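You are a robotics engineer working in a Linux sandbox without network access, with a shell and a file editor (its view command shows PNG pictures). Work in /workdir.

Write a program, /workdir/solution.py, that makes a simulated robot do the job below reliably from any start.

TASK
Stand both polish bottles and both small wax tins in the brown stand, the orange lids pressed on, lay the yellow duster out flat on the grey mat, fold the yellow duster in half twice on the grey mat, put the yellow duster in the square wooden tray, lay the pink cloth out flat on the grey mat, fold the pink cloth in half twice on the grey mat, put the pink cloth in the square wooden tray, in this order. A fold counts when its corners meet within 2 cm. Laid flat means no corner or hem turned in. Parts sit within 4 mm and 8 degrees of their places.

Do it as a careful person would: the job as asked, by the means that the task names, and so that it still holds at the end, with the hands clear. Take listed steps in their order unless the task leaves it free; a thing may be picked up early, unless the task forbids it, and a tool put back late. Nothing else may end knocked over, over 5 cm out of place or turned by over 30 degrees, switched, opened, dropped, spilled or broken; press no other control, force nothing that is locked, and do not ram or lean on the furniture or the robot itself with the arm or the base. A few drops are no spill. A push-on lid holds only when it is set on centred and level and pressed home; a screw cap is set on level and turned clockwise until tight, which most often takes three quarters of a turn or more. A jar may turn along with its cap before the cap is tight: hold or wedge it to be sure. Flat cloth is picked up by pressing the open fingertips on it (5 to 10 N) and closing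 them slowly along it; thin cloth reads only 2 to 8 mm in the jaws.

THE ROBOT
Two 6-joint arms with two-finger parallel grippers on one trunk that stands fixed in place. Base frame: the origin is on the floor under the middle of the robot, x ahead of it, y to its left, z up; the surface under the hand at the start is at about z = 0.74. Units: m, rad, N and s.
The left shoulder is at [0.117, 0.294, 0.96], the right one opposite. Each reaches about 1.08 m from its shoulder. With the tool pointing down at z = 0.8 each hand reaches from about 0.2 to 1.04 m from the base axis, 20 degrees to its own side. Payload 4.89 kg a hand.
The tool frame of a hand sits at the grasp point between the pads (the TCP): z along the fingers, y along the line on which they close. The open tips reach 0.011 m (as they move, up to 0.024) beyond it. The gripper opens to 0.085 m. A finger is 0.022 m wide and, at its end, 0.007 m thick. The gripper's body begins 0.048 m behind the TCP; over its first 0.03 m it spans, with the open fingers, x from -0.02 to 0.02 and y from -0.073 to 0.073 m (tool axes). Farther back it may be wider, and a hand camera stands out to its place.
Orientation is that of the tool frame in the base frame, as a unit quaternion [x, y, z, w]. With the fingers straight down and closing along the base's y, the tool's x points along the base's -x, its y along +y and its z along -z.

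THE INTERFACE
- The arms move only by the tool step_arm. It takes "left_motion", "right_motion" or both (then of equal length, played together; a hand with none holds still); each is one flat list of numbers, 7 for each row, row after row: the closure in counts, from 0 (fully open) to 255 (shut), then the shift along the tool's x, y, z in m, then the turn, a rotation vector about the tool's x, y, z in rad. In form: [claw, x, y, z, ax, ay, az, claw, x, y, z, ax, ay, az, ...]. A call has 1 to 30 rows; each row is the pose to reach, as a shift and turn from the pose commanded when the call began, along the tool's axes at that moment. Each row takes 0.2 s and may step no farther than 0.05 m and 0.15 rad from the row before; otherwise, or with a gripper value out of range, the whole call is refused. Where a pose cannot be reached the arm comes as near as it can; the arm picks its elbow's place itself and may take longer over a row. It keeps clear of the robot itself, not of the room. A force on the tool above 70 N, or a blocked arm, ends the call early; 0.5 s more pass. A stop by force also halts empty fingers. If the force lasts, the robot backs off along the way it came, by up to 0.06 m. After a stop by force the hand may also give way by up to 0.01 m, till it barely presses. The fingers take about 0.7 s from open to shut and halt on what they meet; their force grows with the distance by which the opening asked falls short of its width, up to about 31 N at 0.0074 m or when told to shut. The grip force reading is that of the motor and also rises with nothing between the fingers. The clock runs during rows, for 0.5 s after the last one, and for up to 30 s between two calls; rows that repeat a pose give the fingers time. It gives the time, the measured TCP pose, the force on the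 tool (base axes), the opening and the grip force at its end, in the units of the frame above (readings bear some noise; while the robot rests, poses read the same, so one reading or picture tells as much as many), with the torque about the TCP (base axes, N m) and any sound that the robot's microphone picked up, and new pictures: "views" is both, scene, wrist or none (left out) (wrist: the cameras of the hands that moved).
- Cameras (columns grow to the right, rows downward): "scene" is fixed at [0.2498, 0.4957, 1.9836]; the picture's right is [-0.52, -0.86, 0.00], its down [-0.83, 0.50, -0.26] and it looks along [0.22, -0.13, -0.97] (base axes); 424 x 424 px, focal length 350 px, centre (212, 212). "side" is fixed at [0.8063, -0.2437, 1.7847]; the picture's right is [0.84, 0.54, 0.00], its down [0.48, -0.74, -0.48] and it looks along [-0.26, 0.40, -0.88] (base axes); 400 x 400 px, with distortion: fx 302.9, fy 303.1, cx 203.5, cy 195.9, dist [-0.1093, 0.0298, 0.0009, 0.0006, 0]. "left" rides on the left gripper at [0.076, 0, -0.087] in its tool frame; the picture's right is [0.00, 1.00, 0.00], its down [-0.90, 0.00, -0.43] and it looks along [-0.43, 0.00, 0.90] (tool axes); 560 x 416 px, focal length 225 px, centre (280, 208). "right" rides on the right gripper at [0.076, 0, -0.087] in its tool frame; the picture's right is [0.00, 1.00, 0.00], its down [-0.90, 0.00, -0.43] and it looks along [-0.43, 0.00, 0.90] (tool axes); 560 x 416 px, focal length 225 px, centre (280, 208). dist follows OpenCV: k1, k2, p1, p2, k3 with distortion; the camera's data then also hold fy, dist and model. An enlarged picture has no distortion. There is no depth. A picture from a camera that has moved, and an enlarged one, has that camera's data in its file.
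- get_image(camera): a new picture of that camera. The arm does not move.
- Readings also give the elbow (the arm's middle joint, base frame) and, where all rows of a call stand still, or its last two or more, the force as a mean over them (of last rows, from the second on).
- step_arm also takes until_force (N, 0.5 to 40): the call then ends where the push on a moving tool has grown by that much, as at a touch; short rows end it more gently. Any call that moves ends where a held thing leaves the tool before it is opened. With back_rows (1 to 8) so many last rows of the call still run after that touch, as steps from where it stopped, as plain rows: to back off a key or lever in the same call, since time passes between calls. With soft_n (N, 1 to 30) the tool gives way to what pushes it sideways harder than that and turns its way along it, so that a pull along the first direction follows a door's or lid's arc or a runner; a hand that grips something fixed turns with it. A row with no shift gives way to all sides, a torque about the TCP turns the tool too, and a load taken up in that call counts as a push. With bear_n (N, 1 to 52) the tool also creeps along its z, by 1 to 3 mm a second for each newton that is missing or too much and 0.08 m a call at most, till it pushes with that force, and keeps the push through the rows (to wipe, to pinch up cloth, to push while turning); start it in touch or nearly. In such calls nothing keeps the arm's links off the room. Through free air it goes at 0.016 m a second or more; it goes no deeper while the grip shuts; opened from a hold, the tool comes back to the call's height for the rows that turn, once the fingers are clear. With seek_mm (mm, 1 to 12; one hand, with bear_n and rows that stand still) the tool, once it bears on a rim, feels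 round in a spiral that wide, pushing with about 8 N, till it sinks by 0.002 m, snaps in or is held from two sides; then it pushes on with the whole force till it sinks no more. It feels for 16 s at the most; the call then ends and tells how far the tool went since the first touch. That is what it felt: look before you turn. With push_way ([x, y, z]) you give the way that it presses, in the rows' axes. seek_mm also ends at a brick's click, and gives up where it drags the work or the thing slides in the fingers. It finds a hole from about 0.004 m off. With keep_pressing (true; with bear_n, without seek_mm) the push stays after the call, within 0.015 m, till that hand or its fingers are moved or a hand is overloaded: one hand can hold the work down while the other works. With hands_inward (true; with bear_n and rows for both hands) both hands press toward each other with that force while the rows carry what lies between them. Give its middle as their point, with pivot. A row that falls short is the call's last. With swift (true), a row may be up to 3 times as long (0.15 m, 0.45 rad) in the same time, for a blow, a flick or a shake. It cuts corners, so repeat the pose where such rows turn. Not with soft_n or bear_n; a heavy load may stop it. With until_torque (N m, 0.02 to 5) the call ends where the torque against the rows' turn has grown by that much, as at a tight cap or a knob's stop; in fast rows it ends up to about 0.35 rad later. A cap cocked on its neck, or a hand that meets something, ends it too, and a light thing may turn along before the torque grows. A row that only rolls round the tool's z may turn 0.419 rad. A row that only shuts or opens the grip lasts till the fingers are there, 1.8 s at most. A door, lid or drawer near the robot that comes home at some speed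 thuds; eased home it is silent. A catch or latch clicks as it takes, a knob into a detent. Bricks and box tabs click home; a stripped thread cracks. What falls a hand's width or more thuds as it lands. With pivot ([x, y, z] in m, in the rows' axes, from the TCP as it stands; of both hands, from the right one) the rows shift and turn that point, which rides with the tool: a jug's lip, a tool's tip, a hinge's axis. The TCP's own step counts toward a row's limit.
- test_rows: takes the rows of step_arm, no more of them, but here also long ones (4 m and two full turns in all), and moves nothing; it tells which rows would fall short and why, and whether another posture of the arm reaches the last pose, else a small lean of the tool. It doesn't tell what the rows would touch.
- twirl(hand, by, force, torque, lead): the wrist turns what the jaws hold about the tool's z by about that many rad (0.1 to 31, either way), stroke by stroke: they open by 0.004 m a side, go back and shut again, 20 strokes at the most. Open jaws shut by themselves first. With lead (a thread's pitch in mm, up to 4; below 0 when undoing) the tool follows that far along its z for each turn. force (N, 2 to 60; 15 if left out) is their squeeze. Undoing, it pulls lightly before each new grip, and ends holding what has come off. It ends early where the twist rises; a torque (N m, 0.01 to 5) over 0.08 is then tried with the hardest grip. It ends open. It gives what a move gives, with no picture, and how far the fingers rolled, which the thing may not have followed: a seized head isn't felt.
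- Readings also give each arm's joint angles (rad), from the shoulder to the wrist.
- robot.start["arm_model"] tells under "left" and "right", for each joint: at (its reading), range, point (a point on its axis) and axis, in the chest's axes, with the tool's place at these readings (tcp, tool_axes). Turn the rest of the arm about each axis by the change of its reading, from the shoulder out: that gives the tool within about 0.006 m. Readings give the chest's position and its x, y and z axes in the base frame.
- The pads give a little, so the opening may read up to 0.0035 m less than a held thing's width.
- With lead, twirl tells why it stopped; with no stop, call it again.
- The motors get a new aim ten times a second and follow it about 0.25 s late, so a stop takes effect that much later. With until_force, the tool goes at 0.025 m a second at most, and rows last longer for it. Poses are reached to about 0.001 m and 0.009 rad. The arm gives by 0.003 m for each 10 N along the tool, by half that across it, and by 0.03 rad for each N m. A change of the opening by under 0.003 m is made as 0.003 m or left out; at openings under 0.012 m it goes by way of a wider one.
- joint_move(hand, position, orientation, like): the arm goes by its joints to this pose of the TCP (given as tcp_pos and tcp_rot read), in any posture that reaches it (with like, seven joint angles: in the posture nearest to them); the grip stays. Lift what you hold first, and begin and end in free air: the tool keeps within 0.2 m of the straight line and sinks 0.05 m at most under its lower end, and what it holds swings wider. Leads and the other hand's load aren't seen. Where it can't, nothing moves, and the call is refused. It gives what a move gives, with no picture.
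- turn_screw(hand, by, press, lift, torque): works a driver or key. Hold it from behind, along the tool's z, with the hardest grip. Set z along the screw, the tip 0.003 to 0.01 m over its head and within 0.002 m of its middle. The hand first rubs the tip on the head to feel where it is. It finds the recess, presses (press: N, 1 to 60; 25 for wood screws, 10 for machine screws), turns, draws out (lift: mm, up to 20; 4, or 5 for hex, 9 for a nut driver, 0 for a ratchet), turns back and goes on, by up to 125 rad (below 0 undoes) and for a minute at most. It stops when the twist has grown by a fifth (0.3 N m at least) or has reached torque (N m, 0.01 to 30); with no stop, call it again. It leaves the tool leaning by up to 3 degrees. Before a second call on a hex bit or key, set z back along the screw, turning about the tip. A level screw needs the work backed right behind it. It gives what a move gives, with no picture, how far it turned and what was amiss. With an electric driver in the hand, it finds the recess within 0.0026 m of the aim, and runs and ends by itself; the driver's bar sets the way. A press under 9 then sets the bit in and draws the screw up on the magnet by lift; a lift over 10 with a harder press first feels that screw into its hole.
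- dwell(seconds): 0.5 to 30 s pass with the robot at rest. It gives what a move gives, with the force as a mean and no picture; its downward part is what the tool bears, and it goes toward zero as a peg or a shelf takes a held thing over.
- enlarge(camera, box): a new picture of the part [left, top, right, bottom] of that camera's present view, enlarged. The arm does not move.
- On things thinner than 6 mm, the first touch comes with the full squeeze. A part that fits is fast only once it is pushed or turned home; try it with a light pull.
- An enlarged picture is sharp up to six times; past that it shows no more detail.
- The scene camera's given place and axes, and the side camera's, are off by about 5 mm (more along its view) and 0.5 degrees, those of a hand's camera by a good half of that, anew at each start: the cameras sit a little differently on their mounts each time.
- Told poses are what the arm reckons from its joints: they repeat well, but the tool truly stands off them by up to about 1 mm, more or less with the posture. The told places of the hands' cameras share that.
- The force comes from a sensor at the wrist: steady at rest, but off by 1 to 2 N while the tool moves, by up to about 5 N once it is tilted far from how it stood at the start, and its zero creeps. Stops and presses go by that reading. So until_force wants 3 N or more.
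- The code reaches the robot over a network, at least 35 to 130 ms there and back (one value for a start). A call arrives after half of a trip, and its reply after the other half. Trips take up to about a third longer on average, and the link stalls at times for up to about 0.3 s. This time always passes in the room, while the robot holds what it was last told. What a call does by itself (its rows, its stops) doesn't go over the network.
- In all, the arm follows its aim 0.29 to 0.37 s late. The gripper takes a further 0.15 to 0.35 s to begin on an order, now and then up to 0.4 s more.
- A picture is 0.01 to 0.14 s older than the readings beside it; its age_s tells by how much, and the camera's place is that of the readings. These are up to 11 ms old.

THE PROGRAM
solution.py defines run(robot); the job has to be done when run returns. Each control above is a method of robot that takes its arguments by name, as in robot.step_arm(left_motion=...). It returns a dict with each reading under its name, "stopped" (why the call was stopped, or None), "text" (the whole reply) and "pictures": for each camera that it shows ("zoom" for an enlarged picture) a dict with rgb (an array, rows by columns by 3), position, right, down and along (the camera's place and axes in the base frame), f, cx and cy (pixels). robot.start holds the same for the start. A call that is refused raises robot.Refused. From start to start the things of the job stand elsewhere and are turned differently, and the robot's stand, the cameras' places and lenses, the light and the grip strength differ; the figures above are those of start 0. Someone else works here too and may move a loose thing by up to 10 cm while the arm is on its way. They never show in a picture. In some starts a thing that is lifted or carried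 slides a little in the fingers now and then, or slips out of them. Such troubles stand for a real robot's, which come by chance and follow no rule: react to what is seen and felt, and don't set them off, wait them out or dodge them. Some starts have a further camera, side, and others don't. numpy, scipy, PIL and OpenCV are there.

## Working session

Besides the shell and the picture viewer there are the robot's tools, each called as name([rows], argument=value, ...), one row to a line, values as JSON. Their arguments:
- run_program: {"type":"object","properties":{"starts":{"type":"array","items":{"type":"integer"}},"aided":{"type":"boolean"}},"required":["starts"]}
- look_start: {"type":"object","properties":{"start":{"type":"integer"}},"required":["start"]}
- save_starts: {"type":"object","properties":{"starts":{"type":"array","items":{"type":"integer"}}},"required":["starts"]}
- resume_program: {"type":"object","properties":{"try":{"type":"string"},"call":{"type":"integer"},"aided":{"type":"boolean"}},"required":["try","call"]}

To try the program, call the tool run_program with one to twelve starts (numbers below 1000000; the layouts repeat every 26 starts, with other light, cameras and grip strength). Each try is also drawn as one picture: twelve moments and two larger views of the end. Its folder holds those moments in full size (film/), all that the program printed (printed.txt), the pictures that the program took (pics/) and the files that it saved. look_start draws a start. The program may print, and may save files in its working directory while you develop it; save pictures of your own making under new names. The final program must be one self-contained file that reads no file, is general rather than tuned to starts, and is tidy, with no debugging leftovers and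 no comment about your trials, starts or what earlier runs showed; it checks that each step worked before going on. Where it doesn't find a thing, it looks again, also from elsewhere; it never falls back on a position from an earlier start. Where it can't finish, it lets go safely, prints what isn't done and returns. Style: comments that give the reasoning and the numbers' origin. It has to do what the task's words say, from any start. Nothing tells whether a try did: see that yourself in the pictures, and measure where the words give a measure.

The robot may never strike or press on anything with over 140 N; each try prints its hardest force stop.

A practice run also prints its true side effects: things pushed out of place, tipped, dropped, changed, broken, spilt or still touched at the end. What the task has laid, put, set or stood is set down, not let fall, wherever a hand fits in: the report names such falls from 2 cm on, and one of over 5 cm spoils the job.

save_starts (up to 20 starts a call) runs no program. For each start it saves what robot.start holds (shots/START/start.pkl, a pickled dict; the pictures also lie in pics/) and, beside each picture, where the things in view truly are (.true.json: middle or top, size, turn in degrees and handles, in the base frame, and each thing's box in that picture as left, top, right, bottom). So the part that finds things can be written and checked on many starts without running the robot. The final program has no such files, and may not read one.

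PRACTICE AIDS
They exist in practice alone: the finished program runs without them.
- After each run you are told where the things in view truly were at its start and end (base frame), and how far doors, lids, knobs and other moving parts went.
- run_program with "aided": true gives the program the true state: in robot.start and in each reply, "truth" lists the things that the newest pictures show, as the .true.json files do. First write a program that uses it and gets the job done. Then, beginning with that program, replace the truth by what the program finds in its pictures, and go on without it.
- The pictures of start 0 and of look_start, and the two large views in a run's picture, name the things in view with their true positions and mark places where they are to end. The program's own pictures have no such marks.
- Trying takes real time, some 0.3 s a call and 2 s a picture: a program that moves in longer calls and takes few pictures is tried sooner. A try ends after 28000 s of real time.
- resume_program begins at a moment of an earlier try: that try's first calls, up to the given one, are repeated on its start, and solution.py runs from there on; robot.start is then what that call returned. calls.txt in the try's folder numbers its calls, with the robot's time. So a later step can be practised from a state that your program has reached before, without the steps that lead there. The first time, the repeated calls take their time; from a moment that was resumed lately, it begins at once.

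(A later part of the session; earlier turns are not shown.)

```bash
cd /workdir; cat src/20_camera.py src/30_rig.py
```

```text
# ---------------------------------------------------------------------------------------------
# Pictures
# ---------------------------------------------------------------------------------------------
CAMERA_AT = np.array([0.076, 0, -0.087])                                # in the tool's axes
CAMERA_AXES = np.array([[0, 1, 0], [-0.903, 0, -0.43], [-0.43, 0, 0.903]])  # right, down, along
CLEAR_SIGHT = np.array([-0.14, 0, 0.99])    # meets the bench midway in the view above the fingers


class View:
    """A picture with its camera. mount corrects a hand camera: turn and shift in its own axes."""

    def __init__(self, picture, mount=None):
        self.picture = picture
        self.rgb = picture['rgb']
        self.on_hand = mount is not None
        self.axes = np.array([picture['right'], picture['down'], picture['along']], float)
        self.place = np.array(picture['position'], float)
        if self.on_hand:
            self.place = self.place + mount[3:] @ self.axes
            self.axes = Rotation.from_rotvec(mount[:3]).as_matrix() @ self.axes
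        # The told centre counts from the picture's edge, array indices from a pixel's middle.
        self.lens = np.array([[picture['f'], 0, picture['cx'] - 0.5],
                              [0, picture.get('fy', picture['f']), picture['cy'] - 0.5], [0, 0, 1]])

    def pixel(self, points):
        h = (np.asarray(points) - self.place) @ (self.lens @ self.axes).T
        return h[..., :2] / h[..., 2:]

    def ray(self, pixels):
        pixels = np.asarray(pixels, float)
        h = np.concatenate([pixels, np.ones(pixels.shape[:-1] + (1,))], axis=-1)
        return h @ np.linalg.inv(self.lens @ self.axes).T

    def ground(self, pixels, z):
        """Where the pixels' rays meet the level z (x and y only)."""
        d = self.ray(pixels)
        return self.place[:2] + d[..., :2] * (z - self.place[2]) / d[..., 2:]

    def free(self):
        """1 where the hand's own open fingers cannot be in the picture."""
        v, u = np.indices(self.rgb.shape[:2])
        x = np.abs(u - self.lens[0, 2]) / self.lens[0, 0]
        y = (v - self.lens[1, 2]) / self.lens[1, 1]
        free = (y < 0.13) | ((x < 0.26) & (y < 0.62)) | ((x > 0.64) & (y < 0.40))
        return (free | (not self.on_hand)).astype(np.float32)

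    def chroma(self, grey=(100, 100, 100)):
        """log(R/G), log(B/G) and log(G), each against the given grey: free of cast and exposure."""
        log = np.log((cv2.GaussianBlur(self.rgb.astype(np.float32), (0, 0), 0.7) + 2)
                     / (np.asarray(grey, np.float32) + 2))
        return log[..., 0] - log[..., 1], log[..., 2] - log[..., 1], log[..., 1]

    def grain(self, part=None, coarse=3.0):
        """Fine texture at even contrast, with shadows and shading taken out; only within part, if given."""
        g = cv2.GaussianBlur(np.log(self.rgb.astype(np.float32).sum(axis=2) + 10), (0, 0), 0.7)
        weight = np.ones_like(g) if part is None else cv2.erode(np.float32(part), np.ones((5, 5), np.uint8))

        def mean(image):
            return cv2.GaussianBlur(image * weight, (0, 0), coarse) / (cv2.GaussianBlur(weight, (0, 0), coarse) + 1e-6)

        g -= mean(g)
        return weight * g / np.sqrt(mean(g * g) + 1e-5)


class Grid:
    """A map of part of the bench: columns run along x, rows along y."""

    def __init__(self, centre, half, cell):
        self.cell = cell
        self.origin = np.asarray(centre)[:2] - half
        self.size = tuple(int(n) for n in np.ceil(2 * np.broadcast_to(half, 2) / cell))

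    def xy(self, cells):
        return self.origin + self.cell * np.asarray(cells, float)

    def cells(self, xy):
        return (np.asarray(xy) - self.origin) / self.cell

    def points(self):
        return self.xy(np.dstack(np.meshgrid(np.arange(self.size[0]), np.arange(self.size[1]))))

    def draw(self, view, image, z):
        """The view's image as it would lie on the level z, or on a map of heights."""
        if np.ndim(z):
            pixels = view.pixel(np.dstack([self.points(), z])).astype(np.float32)
            return cv2.remap(image, pixels, None, cv2.INTER_LINEAR)
        plane = np.column_stack([[self.cell, 0, 0], [0, self.cell, 0], [*self.origin, z] - view.place])
        return cv2.warpPerspective(image, view.lens @ view.axes @ plane, self.size,
                                   flags=cv2.INTER_LINEAR | cv2.WARP_INVERSE_MAP)

    def read(self, image, xy):
        cells = np.clip(np.round(self.cells(xy)).astype(int), 0, np.array(self.size) - 1)
        return image[cells[..., 1], cells[..., 0]]


def peak_shift(before, top, after):
    """Where a parabola through three samples peaks, in steps from the middle one."""
    return np.clip(0.5 * (before - after) / np.minimum(before - 2 * top + after, -1e-9), -1, 1)


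def find_box(grid, patch, half, band):
    """The middle and the long axis (within 30 degrees of y) of the rectangle that has the patch
    in a band inside its edge and none in a band outside; None if even the best fits poorly."""
    n = int((np.hypot(*half) + 1.5 * band) / grid.cell)
    cells = grid.cell * np.dstack(np.meshgrid(*[np.arange(-n, n + 1)] * 2))
    best = (0, None, None)
    for angle in np.pi / 2 + np.radians(np.arange(-30, 31, 1.5)):
        out = (np.abs(cells @ np.array([way(angle), across(way(angle))]).T) - half).max(axis=2)
        inside, ring = (out < 0) & (out > -band), (out > 0) & (out < band)
        _, score, _, cell = cv2.minMaxLoc(cv2.filter2D(patch, -1, inside / inside.sum() - ring / ring.sum()))
        best = max(best, (score, grid.xy(cell), way(angle)), key=lambda b: b[0])
    note('box', best)  # dev
    return best[1:] if best[0] > 0.4 else None


def find_mat(views):
    """The mat's middle: where a band inside its rim is grey and a band outside is bench green."""
    grid = Grid((0.7, 0.15), np.array([0.7, 0.9]), 0.004)
    inner, band = np.round(MAT_HALF / grid.cell).astype(int), 6
    weight, green = 0, 0
    for view in views:
        red, blue, _ = view.chroma()
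        index = np.where(np.abs(red - blue) < 0.3, -(red + blue) / 2, 0)
        seen = grid.draw(view, view.free(), MAT_Z)
        green += seen * grid.draw(view, np.clip(index, 0, 0.15).astype(np.float32), MAT_Z)
        weight += seen
    green = green / np.maximum(weight, 1)

    def box(grow):
        return cv2.boxFilter(green, -1, tuple(int(n) for n in 2 * (inner + grow) + 1), normalize=False,
                             borderType=cv2.BORDER_CONSTANT)

    score = (box(band) - 2 * box(0) + box(-band)) / (4 * band * inner.sum())
    _, best, _, cell = cv2.minMaxLoc(score)
    note('mat', grid.xy(cell), best)  # dev
    # A clean rim scores 0.12; a single green edge elsewhere scores a quarter of that.
    return grid.xy(cell) if best > 0.045 else None


def fit_mount(pictures, mat):
    """The camera's true seat on the hand, from patches of the mat's grain seen in several views.

    Returns the mount and what is left of the mismatch, or None if too few patches were matched.
    """
    grid = Grid(mat, MAT_HALF - 0.012, 0.0012)
    views = [View(p, np.zeros(6)) for p in pictures]
    maps = [grid.draw(v, v.grain(coarse=6.0), MAT_Z) for v in views]
    half, search = 18, 14
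    kernel = np.ones((2 * (half + search) + 1,) * 2, np.uint8)
    seen = []
    for view in views:
        red, blue, _ = view.chroma(np.median(grid.draw(view, view.rgb, MAT_Z)[
            grid.draw(view, view.free(), MAT_Z) > 0.5], axis=0))
        bare = view.free() * (np.hypot(red, blue) < 0.15)
        seen.append(cv2.erode(grid.draw(view, bare, MAT_Z), kernel, borderValue=0) > 0.3)
    matches = []
    for a, b in itertools.combinations(range(len(views)), 2):
        here, there = [], []
        for row, col in np.argwhere((seen[a] & seen[b])[::24, ::24]) * 24:
            far = half + search
            fit = cv2.matchTemplate(maps[b][row - far:row + far + 1, col - far:col + far + 1],
                                    maps[a][row - half:row + half + 1, col - half:col + half + 1],
                                    cv2.TM_CCOEFF_NORMED)
            _, best, _, (u, v) = cv2.minMaxLoc(fit)
            if best > 0.35 and 0 < u < 2 * search and 0 < v < 2 * search:
                here.append((col, row, 0))
                there.append((col + u - search + peak_shift(*fit[v, u - 1:u + 2]),
                              row + v - search + peak_shift(*fit[v - 1:v + 2, u]), 0))
        if here:
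            ends = [np.array(cells) * grid.cell + [*grid.origin, MAT_Z] for cells in (here, there)]
            matches.append((a, views[a].pixel(ends[0]), b, views[b].pixel(ends[1])))
    if sum(len(m[1]) for m in matches) < 60:
        return None
    spread = np.array([0.005] * 3 + [0.003, 0.003, 0.005])    # the told doubt in the mount

    def mismatch(x):
        seats = [View(p, x * spread) for p in pictures]
        return np.concatenate([(seats[a].ground(here, MAT_Z) - seats[b].ground(there, MAT_Z)).ravel()
                               for a, here, b, there in matches])

    x = least_squares(lambda x: np.r_[mismatch(x) / 0.0005, x], np.zeros(6), loss='soft_l1').x
    note('mount', x * spread * 1000, sum(len(m[1]) for m in matches), np.median(np.abs(mismatch(0 * x))), np.median(np.abs(mismatch(x))))  # dev
    return x * spread, float(np.median(np.abs(mismatch(x))))


# ---------------------------------------------------------------------------------------------
# The robot: moves, looks and what it has learnt about its cameras and the bench
# ---------------------------------------------------------------------------------------------
TRAVEL_Z = 0.93     # the fingertips clear the bottles in the stand (0.84) by 6 cm


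class Rig:
    def __init__(self, robot):
        self.robot = robot
        self.state = robot.start
        self.opening = {hand: JAW for hand in HANDS}
        self.mount = {hand: np.zeros(6) for hand in HANDS}
        self.grey = {}      # the mat's colour as each hand's camera sees it
        self.pressed = False
        self.snaps = 0
        self.mat = None
        self.corner = np.array([np.inf, np.inf])    # where the two walls meet
        self.boxes = {}     # things to keep clear of, each as its lowest and its highest corner

    # ----- readings

    def axes(self, hand):
        return Rotation.from_quat(self.state[hand + '_tcp_rot']).as_matrix()

    def pose(self, hand):
        axes, place = self.axes(hand), np.array(self.state[hand + '_tcp_pos'])
        lean = unit(axes[:2, 2]) * np.arccos(np.clip(-axes[2, 2], -1, 1))
        level = Rotation.from_rotvec([-lean[1], lean[0], 0]).apply(axes[:, 0])
        # The last joint's reading settles which whole turn the yaw is in.
        rough = heading(hand, place) + SIDE[hand] * self.state[hand + '_joint angles'][6]
        return pose(place, place[2], rough + wrap(bearing(-level) - rough), lean)

    def gap(self, hand):
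        return self.state[hand + '_finger_gap']

    def force(self, hand):
        return np.array(self.state.get(hand + '_mean force', self.state[hand + '_wrist_force']))

    def on_bench(self, xy):
        return bool(np.all((BENCH[0] < xy - self.mat) & (xy - self.mat < BENCH[1])))

    # ----- moving

    def clearance(self, paths, resting=None):
        """The least room to walls, bench and other arm along dense paths; below 0 if out of reach.
        A hand with no path stays where it is, or at its resting pose if one is given."""
        poses = {**(resting or {hand: self.pose(hand) for hand in HANDS}), **paths}
        arms = {hand: Posture(hand, poses[hand]) for hand in HANDS}
        if not all(arms[hand].in_reach().all() for hand in paths):
            return -1.0
        return min([arms[LEFT].gap_to(arms[RIGHT]).min()]
                   + [arms[hand].room(self.corner, self.boxes.values()).min() for hand in paths])

    def move(self, paths, gap=None, step=0.045, hold=0, despite_loss=False, **options):
        """Takes each hand through its waypoints and returns why it stopped, if asked to stop.

        A waypoint is a pose, or a pose with the opening as a seventh number. gap is an opening to
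        go to on the way to the first waypoint, hold a number of rows to stand still at the end.
        With despite_loss the move goes on to its end even if a held thing leaves the fingers.
        """
        full = {}
        for hand, path in paths.items():
            full[hand] = [np.r_[self.pose(hand), self.opening[hand]]]
            for q in np.atleast_2d(path) if np.ndim(path[0]) == 0 else path:
                opening = q[6] if len(q) > 6 else full[hand][-1][6] if gap is None else gap
                full[hand].append(np.r_[q[:6], opening])
            full[hand] += full[hand][-1:] * hold
        rows = blend(full, step)
        while len(next(iter(rows.values()))):
            ends = {hand: rows[hand][:30][-1] for hand in rows}
            shift = max(dist(self.pose(hand)[:3], ends[hand][:3]) for hand in rows)
            motions = {hand + '_motion': self._rows(hand, rows[hand][:30]) for hand in rows}
            try:
                self.state = self.robot.step_arm(**motions, **options)
            except self.robot.Refused as refusal:
                raise Trouble(str(refusal)) from refusal
            ex = [l for l in self.state['text'].split('\n') if not l.startswith(('time', 'left_', 'right_', 'chest', 'left joints', 'right joints', 'pictures')) and 'changed by as much' not in l]  # dev
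            if ex: note('  !!', self.state['time'], ex)  # dev
            self.opening.update({hand: ends[hand][6] for hand in rows})
            self.snaps += any('snap' in line for line in self.state['text'].split('\n') if 'heard' in line)
            stopped = self.state['stopped']
            if stopped and 'as much as was asked' in stopped:
                return stopped
            lost = stopped and despite_loss and re.search(r'row (\d+).*left the tool', stopped)
            if stopped and not lost:
                raise Trouble(stopped)
            # A press leaves the hand's aim up to 2 cm under its place, so the next lift ends low.
            limit = 0.03 if self.pressed else 0.012
            self.pressed = 'bear_n' in options or (self.pressed and shift < 0.01)
            if not (self.pressed or lost) and any(dist(self.pose(hand)[:3], ends[hand][:3]) > limit for hand in rows):
                raise Trouble('a hand fell short of its pose')
            done = int(lost[1]) - 1 if lost else 30
            rows = blend({hand: [np.r_[self.pose(hand), self.opening[hand]], *rows[hand][done:]] for hand in rows}, 0.049)
        return None

    def _rows(self, hand, poses):
        """Poses as step_arm rows: shifts and turns from the present pose, in the tool's axes."""
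        axes = self.axes(hand)
        shift = (poses[:, :3] - self.state[hand + '_tcp_pos']) @ axes
        turn = Rotation.from_matrix(axes.T @ frames(poses)).as_rotvec()
        closure = np.clip(255 * (1 - poses[:, 6] / JAW), 0, 255)
        return np.column_stack([closure, shift, turn]).ravel().tolist()

    def set_gap(self, hands, gap, **options):
        return self.move({hand: self.pose(hand) for hand in hands}, gap, **options)

    def withdraw(self, hands, by):
        """Takes empty hands straight up. Leaving a pressed thing can be told as its loss, which is no matter."""
        self.move({hand: within_reach(hand, [raised(self.pose(hand), z) for z in (by / 2, by)]) for hand in hands},
                  despite_loss=True)

    def keep_clear_of(self, name, middle, along, half, top):
        """Notes a box on the bench, with 15 mm to spare for the open fingers."""
        extent = np.abs(along) * half[0] + np.abs(across(along)) * half[1] + 0.015
        self.boxes[name] = (np.r_[middle - extent, 0], np.r_[middle + extent, top + 0.015])

    @staticmethod
    def route(starts, goals, floor):
        """Dense paths to the goals that rise to floor first and come down from it last."""
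        paths = {}
        for hand, goal in goals.items():
            here = starts[hand]
            far = dist(here[:2], goal[:2]) > 0.02 or abs(here[3] - goal[3]) > 0.2
            low = floor if far else 0
            paths[hand] = [here, at_height(here, max(here[2], low)), at_height(goal, max(goal[2], low)), goal]
        dense = blend(paths)
        moving = np.any([np.abs(np.diff(np.vstack([paths[hand][0], dense[hand]]), axis=0)).max(axis=1) > 1e-6
                         for hand in goals], axis=0)
        moving[-1] = True
        return {hand: within_reach(hand, dense[hand][moving]) for hand in goals}

    def travel(self, goals, gap=None, floor=TRAVEL_Z, hold=0):
        """Free moves to the goals: together if there is room, else in turn, higher up or by way of the parks."""
        def orders(aims):
            singly = [{hand: aims[hand]} for hand in aims]
            return [[aims], singly, singly[::-1]][:2 * len(aims) - 1]

        best = (-0.015, None)       # the balls stand out from the true arm by more than that
        detours = [[]] + orders({hand: self.park(hand) for hand in HANDS})
        for detour, height, order in itertools.product(detours, (floor, 1.02), orders(goals)):
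            here, legs, room = {hand: self.pose(hand) for hand in HANDS}, [], np.inf
            for aims in detour + order:
                legs.append(self.route(here, aims, height))
                room = min(room, self.clearance(legs[-1], here))
                here.update({hand: path[-1] for hand, path in legs[-1].items()})
            best = max(best, (room, legs), key=lambda option: option[0])
            if room > 0.005:
                break
        if best[1] is None:
            raise Trouble('there is no clear way for the hands')
        if best[0] < 0.005 or len(best[1]) > 1: note('  travel', round(best[0], 3), len(best[1]))  # dev
        for paths in best[1]:
            self.move(paths, gap, 0.049, hold)

    def park(self, hand):
        """A pose high up at the hand's own side of the mat, out of the other's way."""
        xy = np.array([0.5, 0.42 * SIDE[hand]]) if self.mat is None else np.array(
            [min(self.mat[0] - 0.05, 0.62), self.mat[1] + (0.36 if hand == LEFT else -0.45)])
        return within_reach(hand, pose(xy, 1.05, heading(hand, xy)))

    # ----- looking

    def look(self, hand, box=None):
        """A picture from a hand's camera, enlarged to the pixel box if one is given."""
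        if box is None:
            reply = self.robot.get_image(camera=hand)
        else:
            reply = self.robot.enlarge(camera=hand, box=[int(round(n)) for n in box])
        self.truth = reply.get('truth')  # dev
        return View(reply['pictures'][hand if box is None else 'zoom'], self.mount[hand])

    def look_at(self, hand, centre, half, z=MAT_Z):
        """An enlarged picture of the square round centre, from where the hand stands."""
        axes = self.axes(hand)
        camera = axes @ CAMERA_AXES.T
        local = np.array([[centre[0] + dx, centre[1] + dy, z] for dx in (-half, half) for dy in (-half, half)])
        local = (local - self.state[hand + '_tcp_pos'] - axes @ CAMERA_AT) @ camera
        if hand not in self.robot.start.setdefault('pictures', {}): self.robot.start['pictures'][hand] = self.look(hand).picture  # dev
        told = self.robot.start['pictures'][hand]
        pixels = told['f'] * local[:, :2] / np.maximum(local[:, 2:], 0.02) + [told['cx'], told['cy']]
        size = np.array(told['rgb'].shape[1::-1])
        low = np.clip(pixels.min(axis=0), 0, size - 60)
        return self.look(hand, [*low, *np.clip(pixels.max(axis=0), low + 60, size)])

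    def vantage(self, hand, centre, height, yaw=0.0, offset=(0, 0)):
        """The pose that puts the camera this high over centre, which it sees above the fingers.
        Near a wall the hand keeps off and looks on from the side."""
        q = pose(centre, MAT_Z + height - 0.087, yaw)
        for _ in range(4):
            axes = frames(q)[0]
            sight = axes @ CLEAR_SIGHT
            camera = np.r_[centre + np.asarray(offset), MAT_Z] + sight * height / sight[2]
            goal = np.r_[camera - axes @ CAMERA_AT, q[3:]]
            reached = within_reach(hand, goal)
            q = np.r_[goal[:4], (goal[4:] + reached[4:]) / 2]
        for _ in range(4):
            arm = Posture(hand, reached)
            room = (self.corner - arm.centres[0, :, :2] - arm.RADII[:, None]).min(axis=0)
            reached[:2] -= np.clip(0.02 - room, 0, 0.1)
        return within_reach(hand, reached)

    # ----- getting to know the place

    def survey(self):
        """Finds the mat, calibrates both hand cameras on it and takes its grey as their white."""
        start = self.robot.start['pictures']
        views = [View(start[name], self.mount.get(name)) for name in ('scene', *HANDS) if name in start]
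        self.mat = find_mat(views)
        for hand in HANDS:
            if self.mat is None:
                self.travel({hand: raised(self.pose(hand), 0.12)}, JAW, hold=1)
                views.append(self.look(hand))
                self.mat = find_mat(views)
        if self.mat is None:
            raise Trouble('the mat was not found')
        self.corner = self.mat + WALLS
        for hand in HANDS:
            self.travel({h: self.park(h) for h in HANDS if h != hand})
            views = self.calibrate(hand)
            if hand == LEFT:
                self.travel({LEFT: self.vantage(LEFT, self.mat - [0.05, 0], 0.5)}, hold=1)
                closer = find_mat([self.look(LEFT)] + views)
                if closer is not None and dist(closer, self.mat) < 0.04:
                    self.mat, self.corner = closer, closer + WALLS

    def calibrate(self, hand):
        # The part of the mat nearest to the arm, but not so near that the arm is cramped.
        spot = np.clip(SHOULDER[hand][:2] + [0.5, 0], self.mat - MAT_HALF + 0.13, self.mat + MAT_HALF - 0.13)
        psi = heading(hand, spot)
        # Turns reveal the camera's offset, shifts its roll and height, two heights its tilt.
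        stations = [(0.30, -1.2, (0, 0)), (0.20, -0.5, (0, 0.03)), (0.20, 0.5, (0, -0.03)),
                    (0.30, 1.2, (0, 0)), (0.32, 0, (-0.05, 0.07)), (0.32, 0, (-0.05, -0.07))]
        pictures = []
        for _ in range(2):
            for height, turn, offset in stations:
                goal = self.vantage(hand, spot, height, psi + turn, offset)
                if self.clearance({hand: goal}) > 0.01:
                    self.travel({hand: goal}, JAW, floor=0.85, hold=2)
                    pictures.append(self.look(hand).picture)
            fit = fit_mount(pictures, self.mat)
            if fit is not None and fit[1] < 0.0006:
                self.mount[hand] = fit[0]
                break
            spot = spot + 0.05 * unit(self.mat - spot)
        pickle.dump((pictures, self.mat), open('cal_%s.pkl' % hand, 'wb'))  # dev
        views = [View(p, self.mount[hand]) for p in pictures]
        patch = Grid(spot, 0.06, 0.004)
        self.grey[hand] = np.median([patch.draw(v, v.rgb, MAT_Z) for v in views], axis=(0, 1, 2))
        return views
```

```bash
cd /workdir; cat src/50_scan.py src/55_hands.py
```

```text
# ---------------------------------------------------------------------------------------------
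# Seeing a cloth: its outline and its height, from several views of one hand camera
# ---------------------------------------------------------------------------------------------
@dataclass(frozen=True)
class Fabric:
    name: str

    def colour(self, red, blue, light):
        """By log colour ratios against the mat. Where the pink one's stripes cross it is nearly
        neutral, but twice as bright as the mat."""
        if self is YELLOW:
            return (blue < -0.55) & (red > 0.03) & (red < -0.45 * blue)
        return (red > np.where(light > 0.45, 0.035, 0.11)) & (blue > -0.085)


YELLOW, PINK = Fabric('yellow duster'), Fabric('pink cloth')
SHORT, LONG = 0.292, 0.313      # the sides of either cloth, measured in pictures of it lying flat
STEP = 0.002        # spacing of the points of an outline


def sweep_heights(views, cloths, grid, levels):
    """For each cell the level on which the views' fine textures agree best, and how well.

    The cloth's edge and its shadow would drown the weave, so the texture is taken apart from them.
    """
    grains = [(view.grain(cloth) + view.grain(~cloth)) * view.free() for view, cloth in zip(views, cloths)]
    scores = []
    for z in levels:
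        maps = [grid.draw(view, grain, z) for view, grain in zip(views, grains)]
        joint, apart = sum(maps) ** 2, sum(m * m for m in maps)
        ratios = [cv2.GaussianBlur(joint, (0, 0), window) / (cv2.GaussianBlur(apart, (0, 0), window) + 0.05)
                  for window in np.array([0.0025, 0.006]) / grid.cell]
        scores.append((sum(ratios) / 2 - 1) / (len(views) - 1))
    scores = np.array(scores)
    best = np.clip(scores.argmax(axis=0), 1, len(levels) - 2)
    samples = [np.take_along_axis(scores, (best + k)[None], 0)[0] for k in (-1, 0, 1)]
    return np.interp(best + peak_shift(*samples), np.arange(len(levels)), levels), samples[1]


def largest_patch(mask):
    """The largest connected part of a mask, with its holes filled, and its contour in cells."""
    mask = cv2.morphologyEx(mask.astype(np.uint8), cv2.MORPH_OPEN, np.ones((3, 3), np.uint8))
    contours = cv2.findContours(mask, cv2.RETR_EXTERNAL, cv2.CHAIN_APPROX_NONE)[0]
    if not contours:
        raise Trouble('the cloth is not in view')
    contour = max(contours, key=cv2.contourArea)
    return cv2.drawContours(np.zeros_like(mask), [contour], 0, 1, -1) > 0, contour[:, 0]


@dataclass
class Corner:
    """A tip of the outline. merit, 0 to 1, tells how much it looks like a bare corner of the cloth."""
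    index: int
    xy: np.ndarray
    arms: tuple     # the ways that the outline takes from here, forward and backward
    angle: float
    merit: float


def crossing(a, b):
    """Where two lines meet, each given as a point and a direction."""
    normals = np.array([across(a[1]), across(b[1])])
    return np.linalg.lstsq(normals, [normals[0] @ a[0], normals[1] @ b[0]], rcond=None)[0]


class Hem:
    """One of the four sides of a cloth that lies more or less open, or of a folded one."""

    def __init__(self, points, rim):
        self.points, self.rim = points, rim
        core = np.float32(points[len(points) // 8:-(len(points) // 8)] * 1000)
        line = cv2.fitLine(core, cv2.DIST_L1, 0, 0.01, 0.01).ravel().astype(float)
        self.along = line[:2] * np.sign(line[:2] @ (points[-1] - points[0]))
        self.inward = across(self.along)
        self.line = (line[2:] / 1000, self.along)

    def join(self, before, after):
        """Its ends are where its line meets those of its neighbours."""
        self.ends = np.array([crossing(before.line, self.line), crossing(self.line, after.line)])
        self.length = dist(*self.ends)
        self.middle = self.ends.mean(axis=0)

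    def at(self, run):
        """The point of the outline that far along from the first end."""
        return self.points[np.argmin(np.abs((self.points - self.ends[0]) @ self.along - run))]


class Scan:
    """The cloth as it lies. The outline runs anticlockwise; rim is the height just inside it."""

    def __init__(self, views, grey, fabric, centre, half, floor=MAT_Z):
        self.views, self.grey, self.fabric = views, grey, fabric
        self.grid = grid = Grid(centre, half, 0.001)
        levels = floor + np.r_[np.arange(-0.006, 0.03, 0.001), np.arange(0.03, 0.07, 0.0015)]
        cloths = [cv2.morphologyEx(fabric.colour(*view.chroma(grey)).astype(np.uint8), cv2.MORPH_CLOSE,
                                   np.ones((3, 3), np.uint8)) > 0 for view in views]
        z, self.trust = sweep_heights(views, cloths, grid, levels)
        z = cv2.medianBlur(z.astype(np.float32), 5)
        seen = [grid.draw(view, view.free(), z) for view in views]
        votes = sum(s * grid.draw(view, np.float32(cloth), z) for view, cloth, s in zip(views, cloths, seen))
        self.mask, contour = largest_patch(cv2.GaussianBlur(votes / np.maximum(sum(seen), 1), (0, 0), 1) > 0.55)
        self.photo = grid.draw(views[0], views[0].rgb, z)  # dev
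        self.area = self.mask.sum() * grid.cell ** 2
        self.middle = grid.points()[self.mask].mean(axis=0)
        self.height = z - self.ground(z, floor)
        self.trace(contour)
        self.corners = self.find_corners()

    def ground(self, z, floor):
        """The bare surface round the cloth as the cameras see it, so that their errors cancel."""
        gap = cv2.distanceTransform((~self.mask).astype(np.uint8), cv2.DIST_L2, 3) * self.grid.cell
        bare = (gap > 0.012) & (gap < 0.05) & (self.trust > 0.5) & (np.abs(z - floor) < 0.005)
        if bare.sum() < 2000:
            return floor
        terms = np.dstack([self.grid.points() - self.middle, np.ones(z.shape)])
        fit = least_squares(lambda c: terms[bare][::7] @ c - z[bare][::7], [0, 0, floor], loss='cauchy', f_scale=0.001)
        return terms @ fit.x

    def trace(self, contour):
        line = self.grid.xy(contour[::-1] if cv2.contourArea(contour, oriented=True) < 0 else contour)
        line = sum(np.roll(line, k, axis=0) for k in range(-2, 3)) / 5
        line = np.vstack([line, line[:1]])
        run = np.r_[0, np.cumsum(np.linalg.norm(np.diff(line, axis=0), axis=1))]
        marks = np.arange(0, run[-1] - STEP / 2, STEP)
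        self.outline = np.column_stack([np.interp(marks, run, line[:, k]) for k in (0, 1)])
        chord = np.roll(self.outline, -4, axis=0) - np.roll(self.outline, 4, axis=0)
        self.inward = across(chord.T).T / np.linalg.norm(chord, axis=1, keepdims=True)
        rim = np.median([self.grid.read(self.height, self.outline + depth * self.inward)
                         for depth in (0.004, 0.006, 0.008, 0.010, 0.012)], axis=0)
        self.rim = np.median([np.roll(rim, k) for k in range(-3, 4)], axis=0)

    def stretch(self, start, count, values=None):
        """count points of the outline (or their values) from start on; backward if count < 0."""
        values = self.outline if values is None else values
        return values[(start + np.sign(count) * np.arange(abs(count))) % len(values)]

    def find_corners(self):
        ahead, behind = (np.roll(self.outline, -k, axis=0) - self.outline for k in (9, -9))
        angles = (bearing(behind.T) - bearing(ahead.T)) % (2 * np.pi)
        least = np.min([np.roll(angles, k) for k in range(-8, 9)], axis=0)
        corners = []
        for index in np.flatnonzero((angles == least) & (angles < 2.5)):
            arms, wobble, lines = [], 0, []
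            for sense in (1, -1):
                points = self.stretch(index + 3 * sense, 15 * sense)
                arm = unit(points[-4:].mean(axis=0) - points[:4].mean(axis=0))
                wobble = max(wobble, np.ptp(points @ across(arm)))
                arms.append(arm)
                lines.append((points.mean(axis=0), arm))
            angle = (bearing(arms[1]) - bearing(arms[0])) % (2 * np.pi)
            meet = crossing(*lines)
            blunt = dist(meet, self.outline[index])
            rim = np.percentile(self.stretch(index - 14, 29, self.rim), 80)
            # A bare corner is square, sharp, straight-sided and lies low; a fold stands over 10 mm high.
            doubt = np.array([(abs(angle - np.pi / 2) - 0.12) / 0.3, (blunt - 0.004) / 0.005,
                              (wobble - 0.002) / 0.004, (rim - 0.004) / 0.005])
            merit = float(np.exp(-np.sum(np.maximum(doubt, 0) ** 2)))
            corners.append(Corner(index, meet if blunt < 0.005 else self.outline[index], tuple(arms), angle, merit))
        return corners

    @cached_property
    def hems(self):
        """The outline cut into four, anticlockwise, at its farthest points along the diagonals."""
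        tilt = np.radians(cv2.minAreaRect(np.float32(self.outline * 1000))[2])
        cuts = [int(np.argmax(self.outline @ way(tilt + (k + 0.5) * np.pi / 2))) for k in range(4)]
        counts = np.maximum((np.roll(cuts, -1) - cuts) % len(self.outline), 12) + 1
        hems = [Hem(self.stretch(cut, n), self.stretch(cut, n, self.rim)) for cut, n in zip(cuts, counts)]
        for k, hem in enumerate(hems):
            hem.join(hems[k - 1], hems[(k + 1) % 4])
        return hems

    def lack(self, corner):
        """How far the outline stays from a point where there should be a corner."""
        return np.linalg.norm(self.outline - corner, axis=1).min()

    def peak(self, near, radius):
        """The cloth's greatest height round a point, bar the highest tenth, which may be noise."""
        inside = self.mask & (np.linalg.norm(self.grid.points() - near, axis=2) < radius) & (self.trust > 0.3)
        return np.percentile(self.height[inside], 90) if inside.any() else 0.0

    def picture(self, truth=None, marks=()):  # dev
        a = self.photo[:, :, ::-1].copy()  # dev
        b = cv2.applyColorMap(np.clip((self.height + 0.002) / 0.024 * 255, 0, 255).astype('u1'), cv2.COLORMAP_TURBO)  # dev
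        b[~self.mask] //= 3  # dev
        px = lambda p: tuple(int(round(x)) for x in self.grid.cells(np.array(p)[:2]))  # dev
        for p, r in zip(self.outline, self.rim):  # dev
            cv2.circle(a, px(p), 0, (0, 255, 0) if r < 0.005 else (255, 255, 0) if r < 0.008 else (0, 0, 255), -1)  # dev
        for c in self.corners:  # dev
            cv2.putText(a, '%d' % (c.merit * 99), px(c.xy), 0, 0.45, (255, 255, 255), 1)  # dev
        for i, p in enumerate(truth['own_corners'] if truth else []):  # dev
            cv2.circle(b, px(p), 5, (255, 255, 255), 1); cv2.putText(b, '%d' % i, px(np.array(p)[:2] + 0.005), 0, 0.45, (255, 255, 255), 1)  # dev
        for p, d in marks:  # dev
            cv2.line(a, px(p - d), px(p + d), (255, 0, 0), 2)  # dev
        return np.vstack([a, b])  # dev


# ---------------------------------------------------------------------------------------------
# Moves with cloth. Their poses give the fingertips: their middle, and their lowest edge's height.
# ---------------------------------------------------------------------------------------------
TIPS = tip_reach(0.0)
LAYER = 0.0013          # what one layer of cloth adds to the reading of the jaws
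EMPTY = 0.0014          # shut on nothing they read up to 1.2 mm, on a single layer 1.6 mm or more
BLADE = 0.029           # pushed at its edge, the cloth stands up in the jaws from about this far in
RELEASE_Z = 0.016       # let go this high, a fingertip meets the standing hem with some leverage
V = dict()  # dev


@dataclass
class Grip:
    """A pinch: the middle of the open jaws, and the line of closing, which points into the cloth."""
    xy: np.ndarray
    inward: np.ndarray
    gap: float
    force: float = 6.0      # with which the fingertips bear down
    slide: float = 0.0      # the hand moves inward by this much as it shuts

    @property
    def held(self):
        return self.xy + self.slide * self.inward


def edge_grip(edge, inward, depth=BLADE):
    """One finger comes down on the cloth and the other on the mat, 7 mm off the edge."""
    gap = depth + 0.007
    return Grip(edge + (depth - gap / 2) * inward, inward, gap)


def sole(poses, gap):
    """How far the lowest edge of leaning fingertips lies under their middle."""
    return np.abs(frames(poses)[:, 2, :2]) @ [0.011, gap / 2 + 0.007]


def shifted(poses, xy):
    return np.asarray(poses) + np.r_[xy, 0, 0, 0, 0]


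def lay_curve(length, drag):
    """(ground covered, height) for laying down a cloth that hangs this long and dragging it on.

    The hands move on faster than they sink at first, so that the lower edge trails and is not
    run over, and end with a level pull that draws out the slack.
    """
    return np.array([[0, length + 0.025], [0.3 * length + 0.6 * drag, 0.88 * length],
                     [length + 0.75 * drag, RELEASE_Z + 0.012], [length + drag, RELEASE_Z]])


@dataclass
class Plan:
    """A move with cloth for one hand or two: from the pinches up, and then down to the release."""
    grips: dict
    starts: dict
    up: dict
    down: dict
    pull: np.ndarray        # the way that the hands go at the end
    floor: float = MAT_Z
    turn: float = 0.0       # by how much the cloth is turned on the way

    def whole(self):
        """All its poses, from a place over and beside the pinches on."""
        return {hand: [*self.approach(hand), self.starts[hand], *self.up[hand], *self.down[hand]] for hand in self.starts}

    def approach(self, hand):
        outward = self.starts[hand][:2] - np.mean([q[:2] for q in self.starts.values()], axis=0)
        aside = unit(outward) * np.clip(0.13 - np.linalg.norm(outward), 0, 0.05)
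        return shifted(raised(self.starts[hand], 0.11), aside), raised(self.starts[hand], 0.05)


class Hands:
    """Plans such moves and carries them out."""

    def __init__(self, rig):
        self.rig = rig
        self.chance = np.random.default_rng(0)      # varies near-equal choices, so no dead end repeats

    # ----- planning

    def pinch_poses(self, hand, grip, turn=0.0, lean=(0, 0)):
        """The fingertips' poses for a grip, either way round. They lean as near as they can to
        lean, but only about the line of closing, so that both tips stay on the ground."""
        neutral = heading(hand, grip.xy) - turn / 2
        first = neutral + wrap(bearing(grip.inward) - np.pi / 2 - neutral, np.pi)
        found = []
        for yaw in (first, first - np.pi * np.sign(first - neutral + 1e-9)):
            leans = way(yaw) @ lean + np.array([0, 1, -1, 2, -2, 3, -3, 4, -4, 5, -5]) * 0.11
            poses = np.array([pose(grip.xy, MAT_Z, yaw, by * way(yaw))
                              for by in leans if abs(by) < 0.6])
            arms = [Posture(hand, backed(q, TIPS))
                    for q in (poses, raised(poses, 0.05), shifted(poses, grip.held - grip.xy))]
            good = np.all([arm.in_reach() for arm in arms], axis=0)
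            good &= arms[0].room(self.rig.corner, self.rig.boxes.values()) > 0.006
            found += list(poses[good][:1])
        return found

    def tool_paths(self, paths, step, gap=None):
        """Dense paths of the TCPs for waypoints of the fingertips."""
        dense = {hand: within_reach(hand, path, TIPS) for hand, path in blend(paths, step).items()}
        for hand, path in dense.items():
            path[:, 2] += sole(path, self.rig.opening[hand] if gap is None else gap)
        return dense

    def strain(self, plan):
        """What speaks against a plan: lean, wrist roll, or no room at all."""
        dense = self.tool_paths(plan.whole(), 0.09, 0.0)
        if self.rig.clearance(dense, {hand: self.rig.park(hand) for hand in HANDS}) < 0.006:
            return np.inf
        return sum(np.linalg.norm(path[:, 4:], axis=1).max() + 0.1 * np.abs(Posture(hand, path).roll).max()
                   for hand, path in dense.items())

    def easiest(self, options):
        """Of (handicap, plan) pairs the plan with the least handicap and strain, or None."""
        ranked = []
        for handicap, plan in options:
            least = sum(np.linalg.norm(q[4:]) + 0.1 * max(abs(heading(hand, p) - p[3]) for p in (q, plan.down[hand][-1]))
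                        for hand, q in plan.starts.items())
            handicap += 0.05 * self.chance.normal()
            ranked.append((handicap + least, handicap, plan))
        best = (np.inf, None)
        for bound, handicap, plan in sorted(ranked, key=lambda option: option[0])[:60]:
            if bound < best[0]:
                best = min(best, (handicap + self.strain(plan), plan), key=lambda option: option[0])
        note('  plans', len(ranked), round(best[0], 2))  # dev
        return best[1]

    def hangs(self, grips, length, width, line, pull, drag, floor=MAT_Z, via=None):
        """Ways to lift a cloth by the grips (given by hand), let it hang this long over line and
        lay it down along pull. Two hands end up abreast, width apart. The way bends toward via."""
        middle = np.mean([grip.held for grip in grips.values()], axis=0)
        via = (middle + line) / 2 if via is None else via
        if len(grips) == 2:
            now = bearing(grips[LEFT].held - grips[RIGHT].held)
            turns = [wrap(bearing(then) - now) for then in (across(pull), -across(pull))
                     if min(np.sin(now), then[1]) > -0.75]      # else the arms would cross
        else:
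            now, turns = 0, [wrap(bearing(pull) - bearing(grip.inward), np.pi) for grip in grips.values()]
        pair = len(grips) - 1
        for turn, apart in itertools.product(turns, (0, 0.2, 0.35)[:1 + 2 * pair]):
            ways = [self.pinch_poses(hand, grip, turn, -apart * SIDE[hand] * way(now)) for hand, grip in grips.items()]
            for starts in itertools.product(*ways) if abs(turn) < 2.0 else ():
                plan = Plan(grips, dict(zip(grips, starts)), {}, {}, pull, floor, turn)
                for hand, start in plan.starts.items():
                    yaw = start[3] + turn - wrap(start[3] + turn - bearing(across(pull)), np.pi)
                    plan.up[hand] = []
                    for t in np.linspace(0, 1, 7):
                        out = pair * SIDE[hand] * way(now + t * turn)
                        xy = (1 - t) ** 2 * middle + 2 * t * (1 - t) * via + t ** 2 * line + dist(grips[hand].held, middle) * out
                        z = floor + (length + 0.06 if t else 0.7 * length + 0.03)
                        plan.up[hand].append(pose(xy, z, start[3] + t * (yaw - start[3]), -apart * out))
                    plan.down[hand] = [pose(line + run * pull + width / 2 * out, floor + z, yaw, -apart * out)
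                                       for run, z in lay_curve(length, drag)]
                yield 0.15 * abs(turn) + apart, plan

    # ----- acting

    def tips(self, hand):
        q = self.rig.pose(hand)
        return raised(backed(q, -TIPS), -sole(q, self.rig.opening[hand])[0])

    def go(self, paths, step=0.04, **options):
        """Moves the fingertips on from where they are. A cloth that slips out is not chased: the
        move ends as planned, over the mat, and the next look shows what has become of it."""
        paths = {hand: [self.tips(hand), *np.atleast_2d(path)] for hand, path in paths.items()}
        return self.rig.move(self.tool_paths(paths, step), step=0.049, despite_loss=True, **options)

    def hover(self, plan, gap):
        rig, hands = self.rig, list(plan.starts)
        goals = {hand: rig.park(hand) for hand in HANDS}
        goals.update({hand: within_reach(hand, plan.approach(hand)[0], TIPS) for hand in hands})
        rig.travel(goals, gap, floor=0.88)
        self.go({hand: plan.approach(hand)[1] for hand in hands})

    def press(self, poses, force):
        """Comes down on the cloth gently and bears on it."""
        rig = self.rig
        self.go({hand: raised(q, -0.004) for hand, q in poses.items()}, 0.005, until_force=4)
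        if any(self.tips(hand)[2] > MAT_Z + 0.024 for hand in poses):
            raise Trouble('the fingers have met something above the cloth')
        rig.move({hand: rig.pose(hand) for hand in poses}, hold=2, bear_n=force)

    def pinch(self, plan):
        """Presses the open fingertips down, shuts them slowly and checks the catch a little higher."""
        rig, grip = self.rig, next(iter(plan.grips.values()))
        self.hover(plan, grip.gap)
        self.press(plan.starts, grip.force)
        note('  bear', rig.state['time'], [(float(self.tips(h)[2].round(4)), float(rig.force(h)[2])) for h in plan.starts])  # dev
        rig.move({hand: [np.r_[rig.pose(hand), share * grip.gap] for share in (0.6, 0.25, 0)] for hand in plan.starts},
                 bear_n=grip.force)
        note('  shut', rig.state['time'], [(float(self.tips(h)[2].round(4)), float(rig.force(h)[2]), rig.gap(h)) for h, g in plan.grips.items()])  # dev
        self.go({hand: [raised(self.tips(hand), z) for z in (0.004, 0.008, 0.012, 0.025)] for hand in plan.starts})
        note('  lifted', rig.state['time'], [(rig.gap(h), rig.state[h + '_grip_force']) for h in plan.starts])  # dev
        self.peek(plan)  # dev
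        if any(rig.gap(hand) < EMPTY for hand in plan.starts):
            self.go({hand: at_height(self.tips(hand), MAT_Z + RELEASE_Z) for hand in plan.starts})
            raise Trouble('a pinch caught nothing')

    def peek(self, plan):  # dev
        if V.get('peek'): self.rig.look(list(plan.starts)[0], [130, 100, 430, 330])  # dev

    def stretch(self, plan):
        """Draws the hands apart till the cloth between them is taut, and fits the way down to that."""
        self.go({hand: at_height(plan.down[hand][0], self.tips(hand)[2]) for hand in HANDS}, 0.003, until_force=3)
        line = self.tips(LEFT)[:2] - self.tips(RIGHT)[:2]
        narrower = dist(plan.down[LEFT][0][:2], plan.down[RIGHT][0][:2]) - np.linalg.norm(line) + 0.003
        note('  stretch', self.rig.state['time'], np.linalg.norm(line), narrower, [(self.rig.force(h), self.rig.gap(h)) for h in HANDS])  # dev
        for hand in HANDS:
            plan.down[hand] = shifted(plan.down[hand], -SIDE[hand] * narrower / 2 * unit(line))

    def lay_down(self, plan, iron=False):
        """Lays the hanging cloth down and leaves it."""
        rig, hands = self.rig, list(plan.starts)
        self.go(plan.down, 0.03)
        note('  laid', rig.state['time'], [rig.gap(h) for h in hands])  # dev
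        self.peek(plan)  # dev
        gap = max(grip.gap for grip in plan.grips.values())
        rig.set_gap(hands, gap, despite_loss=True)
        if iron:
            # The hem keeps the bend that it had in the jaws; the rear finger lays it over and presses it.
            strokes = ((0, RELEASE_Z - 0.003), (0.010, 0.008), (0.015, 0.004), (0.015, -0.006))
            self.go({hand: [at_height(shifted(self.tips(hand), (gap / 2 + run) * plan.pull), plan.floor + z)
                            for run, z in strokes] for hand in hands}, 0.005, until_force=4)
        rig.withdraw(hands, 0.09)

    def let_go(self, safe):
        """After trouble: brings what may hang from the hands down toward a safe place, and leaves."""
        rig = self.rig
        shut = [hand for hand in HANDS if rig.opening[hand] < 0.01 and rig.gap(hand) >= EMPTY]
        if shut and min(self.tips(hand)[2] for hand in shut) > MAT_Z + 0.04:
            to_safe = safe - np.mean([self.tips(hand)[:2] for hand in shut], axis=0)
            for share in (1, 0.5, 0):
                over = {hand: shifted(self.tips(hand), share * to_safe) for hand in shut}
                paths = {hand: [self.tips(hand), q, at_height(q, MAT_Z + 0.03)] for hand, q in over.items()}
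                if rig.clearance(self.tool_paths(paths, 0.04)) > -0.005:
                    with suppress(Trouble):
                        self.go({hand: path[1:] for hand, path in paths.items()})
                    break
        for hand in HANDS:
            with suppress(Trouble):
                if rig.opening[hand] < 0.03:
                    rig.set_gap([hand], 0.04, despite_loss=True)
            with suppress(Trouble):
                if rig.pose(hand)[2] < 0.85:
                    rig.withdraw([hand], 0.09)
```

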